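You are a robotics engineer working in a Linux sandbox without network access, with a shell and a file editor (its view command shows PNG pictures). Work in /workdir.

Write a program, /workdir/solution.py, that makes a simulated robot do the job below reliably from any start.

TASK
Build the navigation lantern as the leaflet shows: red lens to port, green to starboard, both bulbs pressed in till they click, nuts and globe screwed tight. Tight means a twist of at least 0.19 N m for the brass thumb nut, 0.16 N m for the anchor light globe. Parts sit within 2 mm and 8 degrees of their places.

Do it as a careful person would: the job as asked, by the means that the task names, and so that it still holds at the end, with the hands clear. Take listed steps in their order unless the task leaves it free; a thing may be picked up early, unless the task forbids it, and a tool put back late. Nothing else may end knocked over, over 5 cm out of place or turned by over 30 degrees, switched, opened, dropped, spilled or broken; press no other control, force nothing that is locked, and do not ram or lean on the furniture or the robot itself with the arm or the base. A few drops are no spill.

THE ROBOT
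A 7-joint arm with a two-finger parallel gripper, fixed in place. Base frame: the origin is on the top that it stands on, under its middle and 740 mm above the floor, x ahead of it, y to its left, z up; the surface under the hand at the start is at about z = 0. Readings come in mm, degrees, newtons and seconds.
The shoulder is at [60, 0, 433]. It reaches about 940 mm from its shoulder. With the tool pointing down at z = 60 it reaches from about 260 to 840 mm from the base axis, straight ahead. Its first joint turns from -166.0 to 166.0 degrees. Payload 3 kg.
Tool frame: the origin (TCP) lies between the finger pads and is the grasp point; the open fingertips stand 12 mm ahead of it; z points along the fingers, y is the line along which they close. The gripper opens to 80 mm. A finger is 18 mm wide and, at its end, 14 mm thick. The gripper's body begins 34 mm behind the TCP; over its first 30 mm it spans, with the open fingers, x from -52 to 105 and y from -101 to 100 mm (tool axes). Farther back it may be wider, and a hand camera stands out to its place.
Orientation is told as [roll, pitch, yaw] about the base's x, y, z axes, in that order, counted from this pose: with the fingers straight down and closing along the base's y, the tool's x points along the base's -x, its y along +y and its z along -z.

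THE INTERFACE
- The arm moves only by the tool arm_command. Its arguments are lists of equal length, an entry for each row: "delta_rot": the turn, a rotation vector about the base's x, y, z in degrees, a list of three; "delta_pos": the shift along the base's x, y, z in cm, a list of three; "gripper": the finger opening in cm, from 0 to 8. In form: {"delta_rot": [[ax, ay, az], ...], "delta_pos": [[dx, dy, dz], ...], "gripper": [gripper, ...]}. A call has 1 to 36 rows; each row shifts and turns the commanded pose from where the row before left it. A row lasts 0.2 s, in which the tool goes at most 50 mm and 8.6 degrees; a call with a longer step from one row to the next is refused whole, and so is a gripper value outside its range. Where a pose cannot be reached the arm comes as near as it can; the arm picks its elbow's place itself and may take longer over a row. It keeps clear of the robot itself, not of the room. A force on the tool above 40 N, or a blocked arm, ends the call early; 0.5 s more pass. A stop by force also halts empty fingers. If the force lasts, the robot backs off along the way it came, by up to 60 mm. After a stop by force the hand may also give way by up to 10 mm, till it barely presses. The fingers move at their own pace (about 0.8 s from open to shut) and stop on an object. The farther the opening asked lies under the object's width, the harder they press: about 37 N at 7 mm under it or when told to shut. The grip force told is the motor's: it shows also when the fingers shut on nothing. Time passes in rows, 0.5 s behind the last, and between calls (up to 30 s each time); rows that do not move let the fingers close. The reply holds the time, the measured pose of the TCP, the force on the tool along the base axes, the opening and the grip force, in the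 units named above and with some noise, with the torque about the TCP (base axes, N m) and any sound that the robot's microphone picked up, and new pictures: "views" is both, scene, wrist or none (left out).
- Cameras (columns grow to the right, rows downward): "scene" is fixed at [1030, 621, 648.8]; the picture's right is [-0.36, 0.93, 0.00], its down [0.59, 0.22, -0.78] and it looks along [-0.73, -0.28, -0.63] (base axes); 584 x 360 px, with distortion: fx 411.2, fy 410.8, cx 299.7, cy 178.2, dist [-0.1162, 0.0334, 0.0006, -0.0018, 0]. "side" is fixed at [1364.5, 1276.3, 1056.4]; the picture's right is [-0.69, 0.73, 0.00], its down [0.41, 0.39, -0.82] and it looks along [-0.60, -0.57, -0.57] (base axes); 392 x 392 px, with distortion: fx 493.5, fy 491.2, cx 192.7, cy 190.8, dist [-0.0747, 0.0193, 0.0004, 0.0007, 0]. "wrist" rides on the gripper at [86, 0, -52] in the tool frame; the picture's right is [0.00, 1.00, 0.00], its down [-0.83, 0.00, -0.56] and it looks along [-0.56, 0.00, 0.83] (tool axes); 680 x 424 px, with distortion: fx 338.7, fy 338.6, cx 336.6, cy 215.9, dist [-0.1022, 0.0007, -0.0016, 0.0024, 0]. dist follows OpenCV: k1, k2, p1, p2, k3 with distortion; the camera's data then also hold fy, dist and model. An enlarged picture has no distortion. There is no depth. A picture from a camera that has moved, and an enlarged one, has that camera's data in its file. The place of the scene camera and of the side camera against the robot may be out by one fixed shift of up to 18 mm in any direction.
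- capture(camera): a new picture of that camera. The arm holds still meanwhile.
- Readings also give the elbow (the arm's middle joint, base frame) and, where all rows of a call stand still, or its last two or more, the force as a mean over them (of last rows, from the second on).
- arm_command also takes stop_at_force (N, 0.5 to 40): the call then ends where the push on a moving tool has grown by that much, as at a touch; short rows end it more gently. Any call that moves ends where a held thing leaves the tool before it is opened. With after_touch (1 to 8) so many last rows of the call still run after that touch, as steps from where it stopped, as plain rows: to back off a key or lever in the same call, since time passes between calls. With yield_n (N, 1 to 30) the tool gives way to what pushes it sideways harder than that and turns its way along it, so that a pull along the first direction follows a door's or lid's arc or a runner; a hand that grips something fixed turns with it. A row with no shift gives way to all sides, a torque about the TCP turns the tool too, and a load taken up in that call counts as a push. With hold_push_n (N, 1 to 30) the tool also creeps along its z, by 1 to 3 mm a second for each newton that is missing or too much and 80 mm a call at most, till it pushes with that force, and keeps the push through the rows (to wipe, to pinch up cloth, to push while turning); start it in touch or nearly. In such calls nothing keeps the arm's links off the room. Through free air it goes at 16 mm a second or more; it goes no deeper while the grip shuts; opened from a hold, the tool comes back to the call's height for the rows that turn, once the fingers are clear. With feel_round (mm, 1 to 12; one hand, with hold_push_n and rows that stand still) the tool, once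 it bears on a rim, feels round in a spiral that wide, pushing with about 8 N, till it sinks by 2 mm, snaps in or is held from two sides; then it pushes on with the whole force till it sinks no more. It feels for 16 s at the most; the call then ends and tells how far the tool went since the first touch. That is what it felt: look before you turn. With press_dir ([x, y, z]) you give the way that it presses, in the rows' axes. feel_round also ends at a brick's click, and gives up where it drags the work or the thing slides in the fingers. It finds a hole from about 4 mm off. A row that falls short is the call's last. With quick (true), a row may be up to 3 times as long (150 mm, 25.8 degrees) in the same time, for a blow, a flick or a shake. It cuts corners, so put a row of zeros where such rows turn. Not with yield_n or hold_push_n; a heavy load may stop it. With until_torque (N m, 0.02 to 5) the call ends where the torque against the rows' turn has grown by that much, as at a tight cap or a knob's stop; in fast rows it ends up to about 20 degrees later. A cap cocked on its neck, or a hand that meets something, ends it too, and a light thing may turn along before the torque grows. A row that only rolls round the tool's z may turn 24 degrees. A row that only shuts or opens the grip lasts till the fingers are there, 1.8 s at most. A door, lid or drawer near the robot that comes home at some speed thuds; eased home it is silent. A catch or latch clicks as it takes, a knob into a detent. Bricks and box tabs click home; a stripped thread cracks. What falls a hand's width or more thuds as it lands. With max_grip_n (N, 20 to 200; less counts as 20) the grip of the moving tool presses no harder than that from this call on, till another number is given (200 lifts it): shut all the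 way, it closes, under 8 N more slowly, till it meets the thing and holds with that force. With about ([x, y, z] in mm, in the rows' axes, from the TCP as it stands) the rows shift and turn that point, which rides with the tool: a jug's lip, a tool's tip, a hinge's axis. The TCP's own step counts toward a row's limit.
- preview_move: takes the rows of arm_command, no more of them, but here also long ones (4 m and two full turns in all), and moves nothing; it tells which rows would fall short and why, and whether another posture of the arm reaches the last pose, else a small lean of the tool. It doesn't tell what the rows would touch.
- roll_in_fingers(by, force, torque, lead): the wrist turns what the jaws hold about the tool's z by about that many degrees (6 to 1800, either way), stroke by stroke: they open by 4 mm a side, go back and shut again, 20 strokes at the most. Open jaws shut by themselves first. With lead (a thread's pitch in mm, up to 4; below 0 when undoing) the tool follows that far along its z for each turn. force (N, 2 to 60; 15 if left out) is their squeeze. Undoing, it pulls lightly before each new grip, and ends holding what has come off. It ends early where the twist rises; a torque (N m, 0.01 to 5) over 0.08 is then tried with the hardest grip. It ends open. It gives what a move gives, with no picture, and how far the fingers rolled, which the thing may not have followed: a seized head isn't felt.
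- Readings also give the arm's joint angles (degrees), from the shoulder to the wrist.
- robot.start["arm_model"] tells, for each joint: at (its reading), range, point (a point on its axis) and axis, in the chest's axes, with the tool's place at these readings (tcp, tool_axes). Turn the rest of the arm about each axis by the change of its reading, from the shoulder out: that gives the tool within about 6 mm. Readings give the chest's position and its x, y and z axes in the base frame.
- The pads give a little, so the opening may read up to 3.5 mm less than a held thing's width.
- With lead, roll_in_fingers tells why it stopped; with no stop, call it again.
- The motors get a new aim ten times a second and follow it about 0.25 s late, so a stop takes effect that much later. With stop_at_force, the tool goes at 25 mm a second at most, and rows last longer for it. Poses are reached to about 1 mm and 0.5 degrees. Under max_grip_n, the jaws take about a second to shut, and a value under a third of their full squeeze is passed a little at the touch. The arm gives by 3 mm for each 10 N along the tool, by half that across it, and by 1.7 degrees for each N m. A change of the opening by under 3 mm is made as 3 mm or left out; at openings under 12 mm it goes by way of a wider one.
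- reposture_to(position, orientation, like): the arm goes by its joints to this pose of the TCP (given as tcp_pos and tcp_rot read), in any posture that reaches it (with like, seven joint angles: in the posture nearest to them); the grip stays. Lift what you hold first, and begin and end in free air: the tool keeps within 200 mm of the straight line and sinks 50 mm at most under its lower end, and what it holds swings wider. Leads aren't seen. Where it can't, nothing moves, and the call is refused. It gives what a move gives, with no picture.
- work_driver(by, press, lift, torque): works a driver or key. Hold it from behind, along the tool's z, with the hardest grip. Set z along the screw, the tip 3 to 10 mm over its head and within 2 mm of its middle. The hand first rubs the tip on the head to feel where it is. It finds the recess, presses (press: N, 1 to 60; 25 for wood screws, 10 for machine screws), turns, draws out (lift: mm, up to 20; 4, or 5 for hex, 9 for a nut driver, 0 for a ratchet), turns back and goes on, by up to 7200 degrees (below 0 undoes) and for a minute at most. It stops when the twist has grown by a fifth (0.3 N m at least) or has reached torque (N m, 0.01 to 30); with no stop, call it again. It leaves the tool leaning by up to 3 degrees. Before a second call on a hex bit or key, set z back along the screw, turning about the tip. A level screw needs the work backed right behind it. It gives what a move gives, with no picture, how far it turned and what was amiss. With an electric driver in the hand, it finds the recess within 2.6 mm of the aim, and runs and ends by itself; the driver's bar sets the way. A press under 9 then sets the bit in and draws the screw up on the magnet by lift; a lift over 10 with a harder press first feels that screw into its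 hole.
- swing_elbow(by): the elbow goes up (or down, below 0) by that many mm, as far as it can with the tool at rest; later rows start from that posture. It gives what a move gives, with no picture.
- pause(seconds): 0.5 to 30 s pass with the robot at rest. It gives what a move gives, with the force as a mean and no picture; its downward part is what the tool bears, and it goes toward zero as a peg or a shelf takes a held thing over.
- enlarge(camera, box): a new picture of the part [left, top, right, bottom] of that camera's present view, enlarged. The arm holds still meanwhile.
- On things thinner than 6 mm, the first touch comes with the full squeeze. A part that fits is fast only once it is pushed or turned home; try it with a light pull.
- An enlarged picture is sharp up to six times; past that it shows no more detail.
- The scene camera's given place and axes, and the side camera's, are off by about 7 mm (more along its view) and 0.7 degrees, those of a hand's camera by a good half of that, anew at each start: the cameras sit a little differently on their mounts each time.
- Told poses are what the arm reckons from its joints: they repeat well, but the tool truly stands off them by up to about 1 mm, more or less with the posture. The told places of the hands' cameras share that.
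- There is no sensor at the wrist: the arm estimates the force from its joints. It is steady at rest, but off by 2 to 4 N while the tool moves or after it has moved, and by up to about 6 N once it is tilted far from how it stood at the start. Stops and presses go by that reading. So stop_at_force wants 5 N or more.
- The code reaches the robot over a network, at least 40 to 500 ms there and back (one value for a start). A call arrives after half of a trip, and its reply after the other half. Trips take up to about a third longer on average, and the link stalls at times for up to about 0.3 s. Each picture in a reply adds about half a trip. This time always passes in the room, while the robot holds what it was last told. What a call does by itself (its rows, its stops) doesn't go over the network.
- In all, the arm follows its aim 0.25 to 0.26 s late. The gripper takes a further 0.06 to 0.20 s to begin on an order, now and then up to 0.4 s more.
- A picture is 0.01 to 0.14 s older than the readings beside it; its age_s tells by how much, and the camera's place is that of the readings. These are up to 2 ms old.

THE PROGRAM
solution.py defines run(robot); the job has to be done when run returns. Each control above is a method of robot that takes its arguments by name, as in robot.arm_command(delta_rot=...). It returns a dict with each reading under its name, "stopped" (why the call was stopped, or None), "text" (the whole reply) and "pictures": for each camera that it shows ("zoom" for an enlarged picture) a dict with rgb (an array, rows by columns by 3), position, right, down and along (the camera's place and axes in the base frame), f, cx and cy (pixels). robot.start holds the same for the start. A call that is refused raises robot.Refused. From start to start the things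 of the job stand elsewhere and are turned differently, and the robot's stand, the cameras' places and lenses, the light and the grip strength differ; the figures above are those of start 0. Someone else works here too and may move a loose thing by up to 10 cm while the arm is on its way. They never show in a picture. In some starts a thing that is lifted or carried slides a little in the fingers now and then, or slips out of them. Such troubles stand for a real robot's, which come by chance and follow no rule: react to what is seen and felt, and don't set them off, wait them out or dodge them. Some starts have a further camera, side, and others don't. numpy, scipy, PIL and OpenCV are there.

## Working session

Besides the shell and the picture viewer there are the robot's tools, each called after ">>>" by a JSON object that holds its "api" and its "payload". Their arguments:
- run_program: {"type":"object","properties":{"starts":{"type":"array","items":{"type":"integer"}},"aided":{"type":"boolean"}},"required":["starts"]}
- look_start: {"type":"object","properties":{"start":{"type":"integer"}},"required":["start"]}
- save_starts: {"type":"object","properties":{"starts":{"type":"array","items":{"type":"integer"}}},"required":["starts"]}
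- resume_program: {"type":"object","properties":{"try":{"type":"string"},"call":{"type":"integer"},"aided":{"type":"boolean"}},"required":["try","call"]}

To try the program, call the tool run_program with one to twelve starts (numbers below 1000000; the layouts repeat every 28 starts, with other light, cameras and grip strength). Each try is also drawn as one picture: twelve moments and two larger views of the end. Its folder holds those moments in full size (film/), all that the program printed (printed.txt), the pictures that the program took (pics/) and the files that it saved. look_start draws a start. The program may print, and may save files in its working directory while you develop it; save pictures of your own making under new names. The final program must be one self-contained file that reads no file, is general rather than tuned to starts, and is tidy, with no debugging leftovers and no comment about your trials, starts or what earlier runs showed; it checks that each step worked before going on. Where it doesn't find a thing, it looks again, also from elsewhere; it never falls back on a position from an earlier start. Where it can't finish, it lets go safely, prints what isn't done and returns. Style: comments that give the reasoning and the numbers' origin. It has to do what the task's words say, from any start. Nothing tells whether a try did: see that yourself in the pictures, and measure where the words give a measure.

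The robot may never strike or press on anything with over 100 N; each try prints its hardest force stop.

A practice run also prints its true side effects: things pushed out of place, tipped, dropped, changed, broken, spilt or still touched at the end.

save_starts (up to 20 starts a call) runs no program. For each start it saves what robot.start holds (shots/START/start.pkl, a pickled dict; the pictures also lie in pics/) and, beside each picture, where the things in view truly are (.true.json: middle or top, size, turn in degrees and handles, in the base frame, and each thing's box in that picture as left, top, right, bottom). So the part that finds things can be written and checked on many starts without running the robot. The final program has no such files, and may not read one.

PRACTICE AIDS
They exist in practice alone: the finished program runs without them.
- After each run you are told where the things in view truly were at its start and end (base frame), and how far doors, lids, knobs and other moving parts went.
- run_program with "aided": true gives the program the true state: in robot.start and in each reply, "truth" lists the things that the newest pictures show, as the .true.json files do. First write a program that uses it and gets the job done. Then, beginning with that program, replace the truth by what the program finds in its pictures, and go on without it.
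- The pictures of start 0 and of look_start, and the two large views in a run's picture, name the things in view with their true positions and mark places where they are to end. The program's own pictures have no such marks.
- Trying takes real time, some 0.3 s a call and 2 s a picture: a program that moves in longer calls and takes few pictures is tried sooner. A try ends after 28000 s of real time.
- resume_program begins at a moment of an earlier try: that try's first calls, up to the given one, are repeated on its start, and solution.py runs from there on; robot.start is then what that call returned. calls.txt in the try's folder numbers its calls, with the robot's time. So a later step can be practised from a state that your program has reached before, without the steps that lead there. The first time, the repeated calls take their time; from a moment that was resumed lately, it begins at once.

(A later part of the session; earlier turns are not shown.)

```bash
cd /workdir && cat src/40_arm.py src/50_plan.py
```

```text
# ---------------------------------------------------------------------------------------------
# The arm
# ---------------------------------------------------------------------------------------------

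class Trouble(Exception):
    """A step did not work; the message says what was seen or felt."""


def told_pose(reading):
    R = Rotation.from_euler("xyz", reading["tcp_rot"], degrees=True).as_matrix()
    return pose(reading["tcp_pos"], R @ FINGERS_DOWN)


class Chain:
    """The arm's joints, for many postures at once."""

    def __init__(self, start):
        model = start["arm_model"]
        chest = pose(start["chest position"], np.transpose(start["chest axes"]))
        self.at = np.array(model["at"])
        self.low, self.high = np.transpose(model["range"])
        self.points = carry(chest, model["point"])
        self.axes = unit(np.array(model["axis"]) @ chest[:3, :3].T)
        self.tool = chest @ pose(model["tcp"], Rotation.from_matrix(
            np.transpose(model["tool_axes"])).as_matrix())
        self.cross = np.array([np.cross(np.eye(3), a) for a in self.axes])

    def forward(self, q):
        """For postures q: a point on each joint's axis, the axes, and the tool's pose."""
        a = np.radians(q - self.at)[..., None, None]
        turns = np.eye(3) + np.sin(a) * self.cross + (1 - np.cos(a)) * (self.cross @ self.cross)
        R, t = np.tile(np.eye(3), (len(q), 1, 1)), np.zeros((len(q), 3))
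        points, axes = [], []
        for j in range(7):
            points.append(R @ self.points[j] + t)
            axes.append(R @ self.axes[j])
            R = R @ turns[:, j]
            t = points[-1] - R @ self.points[j]
        T = np.tile(np.eye(4), (len(q), 1, 1))
        T[:, :3, :3], T[:, :3, 3] = R, t
        return np.stack(points, 1), np.stack(axes, 1), T @ self.tool

    def solve(self, T, seed=None):
        """Elbow-up postures for tool poses T, and the degrees left to the nearest joint limit.

        The third joint stays at zero, so a pose has one posture and its path can be foreseen.
        """
        T = np.reshape(T, (-1, 4, 4))
        if seed is None:
            wrist = T[:, :3, 3] - 200 * T[:, :3, 2] - self.points[0]
            q = np.tile([0.0, 15, 0, 125, 0, 45, 0], (len(T), 1))
            q[:, 0] = heading(wrist.T)
            down = Rotation.from_matrix(T[:, :3, :3] @ FINGERS_DOWN).as_quat()
            q[:, 6] = q[:, 0] - 2 * np.degrees(np.arctan2(down[:, 2], down[:, 3]))
        else:
            q = np.array(np.broadcast_to(seed, (len(T), 7)))
        free, busy = [0, 1, 3, 4, 5, 6], np.arange(len(T))
        for _ in range(25):
            points, axes, now = self.forward(q[busy])
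            off = Rotation.from_matrix(T[busy, :3, :3] @ now[:, :3, :3].transpose(0, 2, 1))
            # A radian counts as 300 mm, about the distance from the wrist to the fingers.
            miss = np.c_[T[busy, :3, 3] - now[:, :3, 3], 300 * off.as_rotvec()]
            far = np.linalg.norm(miss, axis=1) > 0.3
            J = np.concatenate([np.cross(axes, now[:, None, :3, 3] - points), 300 * axes], 2)
            busy, J, miss = busy[far], J[far][:, free], miss[far]
            if not len(busy):
                break
            step = np.linalg.solve(J @ J.transpose(0, 2, 1) + 60 * np.eye(6), J @ miss[..., None])
            step = np.degrees(step[..., 0])
            q[np.ix_(busy, free)] += step / np.maximum(1, np.abs(step).max(1) / 25)[:, None]
        middle = (self.low + self.high) / 2
        q = middle + wrap(q - middle)
        # The elbow loses its leverage when nearly straight, and a forearm rolled far over would
        # flip the wrist on the way there.
        low = np.maximum(self.low, [-180, -90, -180, 35, -115, -30, -360])
        high = np.minimum(self.high, [180, 90, 180, 180, 115, 180, 360])
        room = np.minimum(q - low, high - q).min(1)
        room[busy] = -99
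        return q, room


class Arm:
    """The robot's controls, in poses. Rows add to the commanded pose, so that is kept as aim."""

    def __init__(self, robot):
        self.robot = robot
        self.chain = Chain(robot.start)
        self.sounds = []
        self.note(robot.start)
        self.aim, self.opening = self.tool, self.width

    def note(self, reply):
        self.reply = reply
        if reply.get("heard"):
            self.sounds.append(reply["heard"])
        self.short = reply.get("out of reach, approached as far as the arm can")
        self.stopped = reply["stopped"] or self.short
        self.tool, self.joints = told_pose(reply), np.array(reply["joint angles"])
        self.width, self.force = reply["width"], np.array(reply["wrist_force"])
        self.torque = np.array(reply["wrist_torque"])
        return reply

    def jump(self, T, q, splits=3):
        """Goes by the joints to pose T in posture q; a way that is refused is taken in halves."""
        angles = Rotation.from_matrix(T[:3, :3] @ FINGERS_DOWN).as_euler("xyz", degrees=True)
        try:
            self.note(self.robot.reposture_to(position=T[:3, 3].tolist(),
                                              orientation=angles.tolist(), like=q.tolist()))
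        except self.robot.Refused as refusal:
            if not splits:
                raise Trouble(f"the arm can't go there: {refusal}")
            half = (self.joints + q) / 2
            return (self.jump(self.chain.forward(half[None])[2][0], half, splits - 1)
                    and self.jump(T, q, splits - 1))
        self.aim = self.tool if self.stopped else T
        return not self.stopped

    def follow(self, poses, openings=None, **options):
        """Takes the aim through these poses, a row for each; False if the robot stopped early."""
        openings = openings or [self.opening] * len(poses)
        for k in range(0, len(poses), 36):
            steps = list(zip([self.aim] + poses[k:k + 35], poses[k:k + 36]))
            self.note(self.robot.arm_command(
                delta_pos=[((b - a)[:3, 3] / 10).tolist() for a, b in steps],
                delta_rot=[rotvec(b[:3, :3] @ a[:3, :3].T).tolist() for a, b in steps],
                gripper=[float(w) / 10 for w in openings[k:k + 36]], **options))
            self.opening = openings[k:k + 36][-1]
            self.aim = self.tool if self.stopped or "hold_push_n" in options else steps[-1][1]
            if self.stopped:
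                return False
        return True

    def between(self, A, B, step):
        shift, swing = (B - A)[:3, 3], rotvec(B[:3, :3] @ A[:3, :3].T)
        n = int(max(np.linalg.norm(shift) / step, np.linalg.norm(swing) / 8)) + 1
        return [pose(A[:3, 3] + shift * k / n, turn(swing, k / n) @ A[:3, :3])
                for k in range(1, n + 1)]

    def line(self, T, step=25.0, **options):
        """Goes straight to T, by step mm a row at most."""
        return self.follow(self.between(self.aim, T, step), **options)

    def legs(self, poses, step):
        return [T for leg in zip(poses, poses[1:]) for T in self.between(*leg, step)]

    def along(self, poses, step=35.0):
        """Goes from the first of these close poses to the last, by every second one."""
        return self.follow(self.legs(poses[:-1:2] + poses[-1:], step))

    def grip(self, opening, **options):
        return self.follow([self.aim], [np.clip(opening, 0, 80)], **options)

    def tighten(self, by, pitch, torque):
        """Screws what is between the fingers in; True if the twist rose. The fingers end open."""
        self.note(self.robot.roll_in_fingers(by=float(min(by, 1800)), lead=pitch, force=30,
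                                             torque=torque))
        self.aim, self.opening = self.tool, self.width
        return any(words in (self.stopped or "") for words in ("torque asked", "too hard"))
# ---------------------------------------------------------------------------------------------
# Room for the hand
# ---------------------------------------------------------------------------------------------

def shell(x0, x1, y0, y1, z0, z1, step):
    """Points on a box's faces, at most step apart."""
    ticks = [np.linspace(a, b, int(np.ceil((b - a) / step)) + 1)
             for a, b in ((x0, x1), (y0, y1), (z0, z1))]
    grid = np.stack(np.meshgrid(*ticks), -1).reshape(-1, 3)
    return grid[(np.isclose(grid, [x0, y0, z0]) | np.isclose(grid, [x1, y1, z1])).any(1)]


# The hand in the tool's frame, from its data sheet and from pictures of it. A finger is given
# from its pad outward.
FINGER = np.vstack([shell(-9, 9, 0, 14, -6, 12, 4.7), shell(-9, 9, 0, 20, -16, -11, 5),
                    shell(-10, 10, 0, 26, -33, -21, 5.3)])
BODY = np.vstack([shell(-19, 19, -101, 101, -58, -34, 12), shell(-26, 26, -101, 101, -106, -70, 13),
                  shell(-52, -29, -16, 16, -81, -45, 12), shell(74, 98, -13, 13, -66, -50, 12),
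                  shell(85, 109, -13, 13, -82, -64, 12), shell(30, 82, -6, 6, -90, -78, 12),
                  Shape(lathe([(45, -155), (45, -107), (44, -107), (44, -155)], n=20)).surface(16)])
LINK_RADIUS = 60.0  # the wrist's and the forearm's
# The robot's own mounting plate and base. With the margins below, the hand stays the 8 mm from
# them that the arm keeps by itself.
STAND = Shape(block(-194, 148, -131, 217, 0, 106) + block(-100, 60, -85, 85, 0, 240)
              + moved(lathe([(0, 0), (68, 0), (68, 300), (0, 300)], n=16), pose([60, 0, 0])))


class Ground:
    """The height of what stands on the table, on a millimetre grid round the foot.

    All is taken as solid down to the table, so the way straight up is always free.
    """

    CORNER, SIZE = np.array([-520, -720]), (1440, 1000)

    def __init__(self, foot, solids):
        self.to_grid = shifted(inv(foot), -np.r_[self.CORNER, 0])
        self.bare = np.zeros(self.SIZE, np.float32)
        for triangles in solids:
            self.draw(triangles)
        self.layers = {}

    def draw(self, triangles):
        q = carry(self.to_grid, triangles)
        low = np.clip(q[..., :2].min((0, 1)) - 1, 0, self.SIZE[::-1]).astype(int)
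        high = np.clip(q[..., :2].max((0, 1)) + 2, 0, self.SIZE[::-1]).astype(int)
        patch = self.bare[low[1]:high[1], low[0]:high[0]]
        if patch.size:
            new, tops = np.zeros_like(patch), triangles[..., 2].max(1)
            corners = np.round((q[..., :2] - low) * 8).astype(np.int32)
            for k in np.argsort(tops):
                cv2.fillConvexPoly(new, corners[k], float(tops[k]), shift=3)
            np.maximum(patch, new, out=patch)

    def with_more(self, triangles):
        other = copy.copy(self)
        other.bare, other.layers = self.bare.copy(), {}
        other.draw(triangles)
        return other

    def height(self, points, margin):
        """The highest thing within margin mm of each point, measured level."""
        cell = max(1, margin // 6)
        if margin not in self.layers:
            coarse = cv2.dilate(self.bare, np.ones((cell, cell)), anchor=(0, 0))[::cell, ::cell]
            self.layers[margin] = cv2.dilate(coarse, disc(margin // cell))
        layer, A = self.layers[margin], self.to_grid.astype(points.dtype)
        u, v = (((points @ A[i, :3] + A[i, 3] + 0.5) / cell).astype(np.int32) for i in (0, 1))
        return layer[v.clip(0, layer.shape[0] - 1), u.clip(0, layer.shape[1] - 1)]

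    def gap(self, T, points, margin):
        """For tool poses T, the least height of these points of the tool over the ground."""
        T = T.astype(np.float32)
        p = points.astype(np.float32) @ T[:, :3, :3].transpose(0, 2, 1) + T[:, None, :3, 3]
        return (p[..., 2] - self.height(p, margin)).min(1)

    def finger_gap(self, T, opening, margin):
        half = np.broadcast_to(opening, len(T))[:, None] / 2 * T[:, :3, 1]
        gaps = []
        for side in (1, -1):
            U = T.copy()
            U[:, :3, 3] += side * half
            gaps.append(self.gap(U, FINGER * (1, side, 1), margin))
        return np.minimum(*gaps)

    def link_gap(self, chain, q):
        """The same for the links, as balls from behind the hand to half way up the forearm."""
        points, _, T = chain.forward(q)
        balls = [T[:, :3, 3] - 195 * T[:, :3, 2]]
        balls += [points[:, 4] + s * (points[:, 3] - points[:, 4]) for s in (0, 0.2, 0.4, 0.6)]
        p = np.stack(balls, 1)
        return np.min([p[..., 2] - self.height(p, int(r * LINK_RADIUS)) - h * LINK_RADIUS
                       for r, h in ((0.5, 1.0), (0.8, 0.87), (1.0, 0.6))], 0).min(1)


TALLEST = BOARD_TOP + 57  # the globe's top, as it stands on the board
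HOVER = 60.0  # the hand comes straight down from this high, and looks first
TIP_GAP = 1.2  # between the fingertips and the board: what the arm and the camera err in height


def raised(T, by):
    T = np.array(T)
    T[..., 2, 3] += by
    return T


def tilt_cost(T):
    tilt = np.degrees(np.arccos(np.clip(-T[..., 2, 2], -1, 1)))
    return np.where(tilt < 72, tilt / 30 + (tilt / 40) ** 2, np.inf)


def rate(chain, ground, T, opening, wanted=True):
    """A cost for each tool pose, infinite where it is out of reach or touches; and its posture."""
    cost, q = np.full(len(T), np.inf), np.zeros((len(T), 7))
    opening = np.broadcast_to(opening, len(T))
    k = np.flatnonzero((tilt_cost(T) < np.inf) & wanted)
    k = k[ground.gap(T[k], BODY[::9], 7) > 3]
    k = k[ground.finger_gap(T[k], opening[k], 2) > 0.9]
    k = k[ground.gap(T[k], BODY, 7) > 3]
    if len(k):
        q[k], room = chain.solve(T[k])
        room = np.minimum(room, chain.solve(raised(T[k], 15), q[k])[1] + 1)
        good = (room > 2) & (ground.link_gap(chain, q[k]) > 3)
        k, room = k[good], room[good]
        cost[k] = (np.maximum(0, 12 - room) / 4 + (ground.finger_gap(T[k], opening[k], 4) < 0.9)
                   + (ground.gap(T[k], BODY, 14) < 8) + tilt_cost(T[k]))
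    return cost, q


def way_is_free(chain, ground, q0, q1, opening, load):
    """Whether the hand, and the points of a load in it, pass well clear from posture q0 to q1."""
    q = np.linspace(q0, q1, int(np.abs(q1 - q0).max() / 1.5) + 3)
    T = chain.forward(q)[2]
    gaps = [ground.finger_gap(T, opening, 14), ground.gap(T, BODY, 14), ground.link_gap(chain, q)]
    # A loose part may have been put anywhere since it was seen: keep over the tallest.
    lowest = FINGER
    if load is not None:
        gaps.append(ground.gap(T, load, 14))
        lowest = np.vstack([FINGER, load])
    return np.min(gaps) > 10 and (T[:, 2, :3] @ lowest.T + T[:, 2, 3:]).min() > TALLEST


def column(chain, T, q):
    """The poses straight above T, 15 mm apart, as high as the arm reaches; and their postures.

    Where the elbow can't fold or stretch enough, the hand leans by as little as will do.
    """
    across = unit(np.cross(Z, T[:3, 3] - chain.points[0]))
    turns = [turn(across, lean) @ T[:3, :3] for lean in (0, 5, -5, 10, -10, 15, -15, 20, -20)]
    poses = np.array([[pose(T[:3, 3] + rise * Z, R) for R in turns] for rise in range(15, 460, 15)])
    postures, room = chain.solve(poses, q * (1, 1, 0, 1, 1, 1, 1))
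    good = room.reshape(len(poses), -1) > 1
    level = np.arange(np.argmin(np.r_[good.any(1), False]))
    lean = good.argmax(1)[level]
    return [T, *poses[level, lean]], [q, *postures.reshape(len(poses), -1, 7)[level, lean]]


def above(chain, T, q, rise):
    """The pose of that column which is at least so high above T, and its posture."""
    poses, postures = column(chain, T, q)
    k = min(int(np.ceil(rise / 15)), len(poses) - 1)
    return poses[k], postures[k]


def find_way(chain, ground, ends, postures, opening, load):
    """The lowest free way between two poses: straight up, across by the joints, straight down.

    Gives the poses on the way up, the posture in which to arrive, and the poses on the way down.
    """
    (up, leave), (down, arrive) = (column(chain, T, q) for T, q in zip(ends, postures))
    for i, j in sorted(itertools.product(range(len(up)), range(len(down))), key=sum):
        step = up[i][2, 3] - down[j][2, 3]
        if abs(step) < 8 or (i == 0 or j == len(down) - 1) and step > 0 or (
                j == 0 or i == len(up) - 1) and step < 0:
            if way_is_free(chain, ground, leave[i], arrive[j], opening, load):
                return up[:i + 1], arrive[j], down[j::-1]
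    raise Trouble("no free way to the next pose")


# ---------------------------------------------------------------------------------------------
# Choosing a grasp
# ---------------------------------------------------------------------------------------------

# reach is the tool's pose in the part's frame as the fingers come down, and grasp the same once
# they have shut and squared the part. target is the part's pose at the end. A carry that is not
# final only sets the part down where, or how, it can be taken better.
Carry = namedtuple("Carry", "cost reach grasp opening width touch pick_q final target put put_q",
                   defaults=(None, None, None))


def release_for(width):
    return np.clip(width + 8, 12, 80)


def list_picks(chain, ground, kind, T, askew=()):
    """The grasps that are possible on a part at T, as carries without a target, best first.

    askew are angles by which the fingers may stand off square, so that the part turns as they shut.
    """
    k = np.flatnonzero(tilt_cost(T @ kind.grasps) < np.inf)
    closing = (T @ kind.grasps[k])[:, :3, 1]
    # Where a part lies at a slant, only level fingers get down to its lower edge.
    slant = (abs(closing[:, 2]) > 0.07) & (abs(closing[:, 2]) < 0.35)
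    swing = np.vstack([np.tile(a * Z, (len(k), 1)) for a in (0, *askew)]
                      + [np.degrees(np.cross(closing, unit(closing * (1, 1, 0))))[slant]])
    k = np.r_[np.tile(k, 1 + len(askew)), k[slant]]
    square = T @ kind.grasps[k]
    tools = square.copy()
    tools[:, :3, :3] = turn(swing) @ square[:, :3, :3]
    off = np.linalg.norm(swing, axis=1)
    # 6 mm a side allow for what the camera and the arm err; 3 mm where that doesn't fit.
    crowded = ground.with_more(carry(T, kind.shape.triangles))
    span = kind.widths[k] + np.sin(np.radians(off)) * np.where(kind.widths[k] < 10, 18, 12)
    wide, narrow = (np.clip(span + 2 * gap, 12, 80) for gap in (6, 3))
    tight = crowded.finger_gap(tools, narrow, 2) > np.minimum(crowded.finger_gap(tools, wide, 2), 0) + 2
    tight &= crowded.finger_gap(tools, wide, 2) < 0
    opening = np.where(tight, narrow, wide)
    # On a low part the hand stays up by as much as its fingertips need.
    lift = np.maximum(0, TIP_GAP - crowded.finger_gap(tools, opening, 2))
    cost, q = rate(chain, crowded, raised(tools, lift), opening, lift < 15)
    good = cost < np.inf
    k, square, tools, off, tight, opening, lift, cost, q = (
        v[good] for v in (k, square, tools, off, tight, opening, lift, cost, q))
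    # On a very low one the fingertips go down till they touch.
    touch = (lift > 0) & (kind.bite(inv(T) @ raised(tools, lift))[1] < 4)
    reach, grasp = (inv(T) @ raised(t, lift - TIP_GAP * touch) for t in (tools, square))
    sides, bite = kind.bite(reach)
    good = (bite > (3.5 if kind.turned and not askew else 1.2)) & (sides.max(0) < opening / 2 - 1.5)
    good &= abs(kind.bite(grasp)[0].sum(0) - kind.widths[k]) < 2
    good &= ground.finger_gap(raised(tools, lift), kind.widths[k], 1) > 0.5
    cost += kind.costs[k] + lift / 4 + np.maximum(0, 6 - bite) / 2 + off / 8 + 2 * tight + touch
    return [Carry(cost[i], reach[i], grasp[i], opening[i], kind.widths[k[i]], touch[i], q[i],
                  kind.final[k[i]] and lift[i] < 3 and off[i] == 0)
            for i in np.argsort(cost) if good[i]]


def list_puts(chain, ground, picks, targets_for):
    """The carries that take one of these picks to one of its targets, best first."""
    found, best = [], np.inf
    for pick in picks:
        if pick.cost > best:
            continue
        targets, extra = targets_for(pick)
        # What is laid on its side needs no squaring: it can be let go just as it was taken.
        upright = targets[0, 2, 2] > 0.9
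        tools = raised(targets @ (pick.grasp if upright else pick.reach), TIP_GAP * pick.touch)
        cost, q = rate(chain, ground, tools, release_for(pick.width))
        cost += pick.cost + extra + np.abs(q - pick.pick_q).max(1) / 200
        found += [pick._replace(cost=cost[i], target=targets[i], put=tools[i], put_q=q[i])
                  for i in np.flatnonzero(cost < np.inf)]
        best = min(best, cost.min())
    return sorted(found, key=lambda c: c.cost)


def varied(carries, count):
    """The first few carries whose targets differ clearly from each other."""
    kept = []
    for c in carries:
        gaps = (untwist(inv(c.target) @ k.target) for k in kept)
        if all(np.linalg.norm(g[:3]) > 90 or np.linalg.norm(g[3:]) > 50 for g in gaps):
            kept.append(c)
            yield c
        if len(kept) == count:
            return


def free_spots(chain, ground, foot, near):
    """Clear places on the board within easy reach, and a cost for each."""
    x, y = np.meshgrid(np.arange(BOARD[0] + 40, BOARD[1] - 39, 10),
                       np.arange(BOARD[2] + 40, BOARD[3] - 39, 10))
    p = carry(foot, np.c_[x.ravel(), y.ravel(), np.full(x.size, BOARD_TOP)])
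    level = foot[2, 3] + BOARD_TOP + 1
    reach = np.linalg.norm((p - chain.points[0])[:, :2], axis=1)
    p = p[(ground.height(p, 42) < level) & (reach > 320) & (reach < 730)]
    cost = (np.linalg.norm(p - near, axis=1) / 300 + (ground.height(p, 60) > level)
            + (ground.height(p, 130) > 90))
    keep = []
    for i in np.argsort(cost):
        if not keep or np.linalg.norm(p[keep] - p[i], axis=1).min() > 35:
            keep.append(i)
    return p[keep], cost[keep]


def set_downs(chain, ground, kind, picks, rest, spots, spot_cost):
    """The carries that leave the part on a free spot, resting in the given way."""
    yaws = range(0, 360, 20)
    targets = np.array([kind.resting(rest, *p, yaw) for p in spots for yaw in yaws])

    def targets_for(pick):
        # A round part lies on any side: take the one that faces away from the hand.
        roll = -heading(pick.grasp[:3, 2]) if kind.turned and rest else 0
        return targets @ pose(R=turn(Z, roll)), np.repeat(spot_cost, len(yaws))

    least = [p.cost + tilt_cost(targets_for(p)[0][0] @ p.grasp) for p in picks]
    usable = [picks[i]._replace(final=False) for i in np.argsort(least) if least[i] < np.inf]
    return list_puts(chain, ground, usable[:12], targets_for)


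def choose_carry(chain, ground, foot, kind, T, seats, picks=None, stops=3):
    """The next carry on the way from pose T to one of the seats, with that many stops at most."""
    picks = list_picks(chain, ground, kind, T) if picks is None else picks
    if kind.rest_of(T) == 0:
        direct = list_puts(chain, ground, [p for p in picks if p.final], lambda pick: (seats, 0))
        if direct:
            return direct[0]
    if not stops or not picks:
        return None
    spots, spot_cost = free_spots(chain, ground, foot, carry(T, kind.shape.middle))
    # Upright at once if it can be done; else onto a side first, where it can be stood up.
    sides = [r for r, R in enumerate(kind.rests) if abs(R[2, 2]) < 0.5]
    for left in range(stops if len(spots) else 0):
        for rest in sides if left else [0]:
            for option in varied(set_downs(chain, ground, kind, picks, rest, spots, spot_cost), 6):
                if choose_carry(chain, ground, foot, kind, option.target, seats, stops=left):
                    return option
    return None
```

```bash
cd /workdir && cat src/60_bench.py
```

```text
# ---------------------------------------------------------------------------------------------
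# Getting about and looking
# ---------------------------------------------------------------------------------------------

class Part:
    """A part of the kit at pose T, with the scan that showed it and how sharply."""

    def __init__(self, kind, T, scan=None, sharp=0.0):
        self.kind, self.T, self.scan, self.sharp = kind, T, scan, sharp

    def middle(self):
        return carry(self.T, self.kind.shape.middle)


def about(point, v):
    """The small motion v with its turn about this point."""
    return pose(point) @ twist(v) @ pose(-np.asarray(point))


def around(point, radius):
    return point + radius * np.vstack([np.eye(3), -np.eye(3)])


# From CLOSE a picture shows the 10 cm round a part that it may have been moved by; from WIDE, half
# of the board. The SWEEP's places (foot's frame) cover the board and the table round it.
CLOSE, WIDE = 190, 320
SWEEP = [(-40, 280), (-30, -270), (-170, 90), (110, 0), (-170, -110), (-250, 320), (-250, -320),
         (100, 340), (100, -340)]


class Bench:
    """What is known of the table, with the means to move over it and to look at it."""

    def __init__(self, robot):
        self.robot, self.arm = robot, Arm(robot)
        self.chain = self.arm.chain
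        self.wide = View(robot.start["pictures"]["wrist"])
        self.on_tool = inv(self.arm.tool) @ self.wide.told
        self.mount = pose()  # how the hand's camera truly sits, against its told place
        self.foot = self.leaflet = self.khaki = self.lost = None
        self.loose, self.mounted = [], []
        self.failed = []  # tool poses in which a part could not be taken

    def lantern(self):
        """The foot and all that is on it by now, as shapes with their poses."""
        return ([(s, self.foot) for s in (FOOT, POSTS, PEDESTAL)]
                + [(p.kind.shape, p.T) for p in self.mounted])

    def furniture(self):
        return [(BASKET, self.foot), (STAND, pose()), self.leaflet]

    def ground(self, without=(), more=()):
        things = [(s, self.foot) for s in (BOARD_BLOCK, PLATE_BLOCK, HOLDERS, SOCKET)]
        things += [(p.kind.shape, p.T) for p in self.loose if p not in without]
        return Ground(self.foot, [carry(T, s.triangles)
                                  for s, T in [*things, *self.lantern(), *self.furniture(), *more]])

    def travel(self, T, q, ground, load=None):
        arm = self.arm
        up, q, down = find_way(self.chain, ground, [arm.aim, T], [arm.joints, q], arm.width, load)
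        if not (arm.along(up) and arm.jump(down[0], q) and arm.along(down)):
            raise Trouble(f"stopped on the way: {arm.stopped}")

    def look(self, points=None):
        """An enlarged picture from the hand, of all that it sees or round these points."""
        box = np.r_[0, 0, self.wide.size]
        if points is not None:
            uv = self.wide.pixels(carry(inv(self.arm.tool @ self.on_tool @ self.mount), points))
            half = self.wide.size / 2 * np.clip((np.ptp(uv, axis=0) / self.wide.size).max(), 0.2, 1)
            middle = np.clip((uv.min(0) + uv.max(0)) / 2, half, self.wide.size - half)
            box = np.r_[middle - half, middle + half]
        reply = self.robot.enlarge(camera="wrist", box=box.round().astype(int).tolist())
        view = View(reply["pictures"]["zoom"], self.arm.width)
        view.camera, view.tool = view.told @ self.mount, view.told @ inv(self.on_tool)
        return view

    def look_at(self, target, distance, ground, leans=(0, 15, 34), unlike=(), radius=None):
        """Aims the camera at the target from the handiest side that differs from earlier views."""
        camera = self.on_tool @ self.mount
        turns = [turn(Z, yaw) @ FINGERS_DOWN @ turn(Y, lean) @ turn(X, roll)
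                 for yaw in range(0, 360, 15) for lean in leans for roll in (0, -20, 20)]
        T = np.array([pose(target - R @ carry(camera, [0, 0, distance]), R) for R in turns])
        cost, q = rate(self.chain, ground, raised(T, -20), 80)
        q, room = self.chain.solve(T, q)
        eyes = (T @ camera)[:, :3, 3]
        sight = target + unit(eyes - target)[:, None] * np.arange(45, distance, 5)[:, None]
        cost += 6 * (ground.height(sight, 14) > sight[..., 2]).any(1)
        cost += np.abs(q - self.arm.joints).max(1) / 60 + np.where(room > 2, 0, np.inf)
        for view in unlike:
            cost += 4 * (T[:, :3, 1] @ view.tool[:3, 1] > np.cos(np.radians(70)))
        if cost.min() == np.inf:
            if distance > 600:
                raise Trouble("no place from which to look there")
            return self.look_at(target, distance + 70, ground, (0, 15, 34), unlike, radius)
        self.travel(T[cost.argmin()], q[cost.argmin()], ground)
        self.open_wide()
        return self.look(radius and around(target, radius))

    def open_wide(self):
        if self.arm.opening < 80:
            self.arm.grip(80)

    def hand_in(self, view):
        """The fingers as something that hides what lies behind them."""
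        return fingers(view.width), view.tool

    def sighting(self, view, shape, place, blockers=()):
        """A shape at pose place(x) in a view, behind the fingers and these shapes."""
        back = inv(view.camera)
        return Sighting(view, shape, lambda x: back @ place(x),
                        [(s, back @ T) for s, T in [self.hand_in(view), *blockers]])

    def fit(self, views, shape, T, spread, reach, blockers=(), prior=None):
        """A shape's pose near T in these views, and the share of its outline that they bear out.

        spread is in the base's axes. The pose is as the first view has it: in another posture
        the arm errs otherwise, by about a millimetre.
        """
        middle = carry(T, shape.middle)
        sightings = [self.sighting(v, shape, lambda x, i=i: shifted(
            about(middle, x[:6]) @ T, x[3 + 3 * i:6 + 3 * i] * (i > 0)), blockers)
            for i, v in enumerate(views)]
        x = settle(sightings, np.r_[spread, np.ones(3 * len(views) - 3)], reach,
                   prior=prior and (lambda x: prior(about(middle, x[:6]) @ T)))
        seen = sum(s.seen for s in sightings)
        return about(middle, x[:6]) @ T, sum(s.support * s.seen for s in sightings) / max(seen, 60)

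    # ----- The things that stay where they are -----

    def calibrate(self, views, reach):
        """Finds the foot and the camera's true seat on the hand together, from several sides."""
        foot = self.foot
        sightings = [self.sighting(v, shape, lambda x, v=v: (
            v.camera @ inv(v.told @ twist(x[:6])) @ foot @ twist(x[6:])), self.lantern())
            for v in views for shape in (PLATE, LABELS)]
        # The camera is off by about 4 mm and 0.4 degrees; the foot stands flat on the table.
        x = settle(sightings, [5, 5, 5, 0.6, 0.6, 0.6, 20, 20, 0.7, 0.05, 0.05, 5], reach,
                   np.r_[untwist(self.mount), np.zeros(6)],
                   lambda x: np.array([(foot @ twist(x[6:]))[2, 3] / 0.5]))
        self.mount, self.foot = twist(x[:6]), foot @ twist(x[6:])
        for v in views:
            v.camera = v.told @ self.mount
        return np.average([s.support for s in sightings], weights=[s.seen + 1 for s in sightings])

    def foot_in(self, view, blockers=()):
        """The foot's pose as this view has it: aiming by that takes the arm's own error out."""
        sightings = [self.sighting(view, shape, lambda x: self.foot @ twist(x),
                                   [*self.lantern(), *blockers]) for shape in (PLATE, LABELS)]
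        return self.foot @ twist(settle(sightings, [1, 1, 0.7, 0.1, 0.1, 0.2], 2.5))

    def first_look(self):
        """Finds the foot from above all that stands on the table; gives the view."""
        arm, views = self.arm, []
        pictures = list(self.robot.start["pictures"].values())
        for tries in range(5):
            score, self.foot = max((find_foot(View(p)) for p in pictures), key=lambda f: f[0])
            # The foot itself scores 0.7 and more; anything else stays under 0.6.
            if score < 0.65:
                # Perhaps the arm hides it: look at the table a side at a time.
                self.foot = pose(turn(Z, heading(arm.tool[:3, 3]) + 50 * (-1) ** tries * (tries + 1))
                                 @ [480, 0, 0])
            ceiling = Ground(self.foot, [carry(self.foot, Shape(
                block(-520, 480, -720, 720, 0, LEAFLET_TOP + 5)).triangles)])
            views.append(self.look_at(carry(self.foot, [60, 0, 20]), 500, ceiling, (15, 34), views))
            score, foot = find_foot(views[-1])
            if score > 0.65:
                self.foot = foot
                if self.calibrate(views[-1:], 14) > 0.6:
                    return views[-1]
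            pictures = list(self.robot.capture(camera="scene")["pictures"].values())
        raise Trouble("the lantern's foot is nowhere to be seen")

    def orient(self):
        """Measures the foot, the camera's seat and the leaflet, and lists the loose parts."""
        views = [self.first_look()]

        def unsurveyed():
            # The leaflet stands just off the board's bow edge, up to 60 mm to either side.
            self.leaflet = leaflet_room(60), self.foot @ pose([BOARD[1] + 14, 0, 0])
            return self.ground(more=[(Shape(block(*BOARD, 0, TALLEST)), self.foot)])

        for leans, distance in (((34,), 260), ((0,), 220), ((0,), 220), ((0,), 220)):
            views.append(self.look_at(carry(self.foot, [0, 0, 30]), distance, unsurveyed(), leans,
                                      views[1:]))
            support = self.calibrate(views, 10)
        if support < 0.7:
            raise Trouble("the pictures of the foot don't agree")
        for x, y in SWEEP[:2]:
            views.append(self.look_at(carry(self.foot, [x, y, 20]), WIDE, unsurveyed(), (15, 34)))
        self.calibrate(views, 4)
        self.find_leaflet(views)
        for view in views[:0:-1]:
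            self.notice(view)

    def find_leaflet(self, views):
        fits = []
        for side in (-45, -15, 15, 45):
            guess = self.foot @ pose([BOARD[1] + 30, side, 0])
            sightings = [self.sighting(v, LEAFLET, lambda x: guess @ twist(x), self.lantern())
                         for v in views]
            x = settle(sightings, [8, 20, 0.3, 0.05, 0.05, 3], 20)
            fits.append((np.average([s.support for s in sightings],
                                    weights=[s.seen + 1 for s in sightings]), guess @ twist(x)))
        support, T = max(fits, key=lambda f: f[0])
        if support > 0.8:
            self.leaflet = leaflet_room(3), T

    # ----- The loose parts -----

    def lay(self, kind, T, views, blockers):
        """Fits a part that rests on the table. Only on uneven ground can it lean."""
        spin = 0.01 if kind.turned and abs(T[2, 2]) > 0.9 else 8
        back, eye, middle = inv(self.foot), views[0].camera[:3, 3], carry(T, kind.shape.middle)
        sunk = level_at(*carry(back, middle)[:2]) - carry(back @ T, kind.shape.corners)[:, 2].min()
        flat = shifted(T, (middle - eye) * sunk / (middle - eye)[2])
        best = self.fit(views, kind.shape, flat, [4, 4, 0.3, 0.05, 0.05, spin], 5, blockers)
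        cloud = carry(back @ best[0], kind.cloud)
        if best[1] < 0.85 and (np.ptp(level_at(*cloud.T[:2])) or (clearances(cloud) < 4).sum() > 1):
            leaning = self.fit(views, kind.shape, best[0], [5, 5, 5, 10, 10, spin], 8, blockers,
                               lambda U: clearances(carry(back @ U, kind.cloud)).min(keepdims=True))
            if leaning[1] > best[1] + 0.1:
                return leaning[0], leaning[1] - 0.05
        return best

    def identify(self, scan, patch, former):
        """The part that a patch shows, or None. former are the parts that were thereabouts."""
        guesses = scan.guesses(patch)
        usual = {g.kind: g for g in guesses[::-1] if not g.kind.oddness(g.T)}
        blockers = self.lantern() + [(p.kind.shape, p.T) for p in self.loose]
        blockers += [(s, raised(self.foot, -1)) for s in (PLATE_BLOCK, HOLDERS)]
        best = (0, None)
        for i, guess in enumerate(guesses):
            kind = guess.kind
            if guess.gain < 0.5 * guesses[0].gain or i > 3 and usual.get(kind) is not guess:
                continue
            T, support = self.lay(kind, guess.T, [scan.view], blockers)
            match = scan.match(kind, T, 0, scan.evidence(kind, scan.left))
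            score = support + match.purity + match.gain / max(guesses[0].gain, 1) / 2
            # One view can mistake a standing part for a lying one; two can't.
            for earlier in [p.scan for p in former if p.scan
                            and np.linalg.norm(p.middle() - carry(T, kind.shape.middle)) < 50][:1]:
                then = earlier.match(kind, T, 3)
                if then.purity > 0.4 and then.seen > 0.3:
                    both = self.lay(kind, T, [scan.view, earlier.view], blockers)
                    if both[1] > max(0.7, support - 0.15):
                        T, score = both[0], score + (both[1] + then.purity - 1) / 2
            score -= 0.2 * kind.oddness(T)
            if score > best[0] and support > 0.65 and match.purity > 0.45:
                best = (score, Part(kind, kind.levelled(T), scan, scan.sharpness(match)))
        return best[1]

    def notice(self, view, afresh=None, hiding=()):
        """Brings the list of loose parts up to date with a view; gives those found anew in it."""
        scan = Scan(view, self.foot, [self.hand_in(view), *self.lantern(), *self.furniture(),
                                      *hiding], self.khaki)
        self.khaki, doubted, found = scan.khaki, {}, []
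        for part in self.loose[:]:
            match = scan.match(part.kind, part.T, 4)
            if match.seen > 0.5 and (part is afresh or match.purity < 0.4
                                     or scan.sharpness(match) > 1.3 * part.sharp):
                self.loose.remove(part)
                doubted[part] = match.purity
            else:
                scan.explain(part.kind, part.T)
        for patch in scan.patches():
            part = self.identify(scan, patch, doubted)
            if part:
                found.append(part)
                self.loose.append(part)
                scan.explain(part.kind, part.T)
            else:
                scan.left &= ~patch
        # What still shows its colour, though no shape fitted it, stays on the list as it was.
        self.loose += [part for part, purity in doubted.items() if purity > 0.4 and all(
            np.linalg.norm(part.middle() - p.middle()) > 30 for p in found)]
        return found

    def find(self, kind):
        """A loose part of this kind, seen just now from close by; last, one that gave trouble."""
        visits = []
        for _ in range(18):
            def nearest(parts):
                return sorted(parts, key=lambda p: np.linalg.norm(p.middle() - self.arm.tool[:3, 3])
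                              + 500 * sum(np.linalg.norm(p.middle() - T[:3, 3]) < 30 for T in self.failed))

            # Where it was seen, where it was lost, what could be mistaken for it, and all over.
            places = [(p.middle(), CLOSE, 3, p) for p in nearest(self.loose) if p.kind is kind]
            places += [(self.lost, WIDE, 2, None)] * (self.lost is not None)
            places += [(p.middle(), CLOSE, 1, p) for p in nearest(self.loose)
                       if p.kind is not kind and p.kind.colours[0] == kind.colours[0] and p.sharp < 1]
            places += [(carry(self.foot, [x, y, 20]), WIDE, 1, None) for x, y in SWEEP]
            earlier = [[view for there, far, view in visits
                        if far == distance and np.linalg.norm(there - place) < 30]
                       for place, distance, _, _ in places]
            k = np.argmin([len(views) // place[2] for views, place in zip(earlier, places)])
            place, distance, _, part = places[k]
            view = self.look_at(place, distance, self.ground(), unlike=earlier[k],
                                radius=part and 100)
            visits.append((place, distance, view))
            self.lost = place if part and part.kind is kind else self.lost
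            found = [p for p in self.notice(view, part) if p.kind is kind and p.sharp > 0.9
                     and np.linalg.norm(p.middle() - place) < 120]
            if part and found:
                self.lost = None
                return min(found, key=lambda p: np.linalg.norm(p.middle() - place))
        raise Trouble(f"no {kind.name} is to be seen")
```

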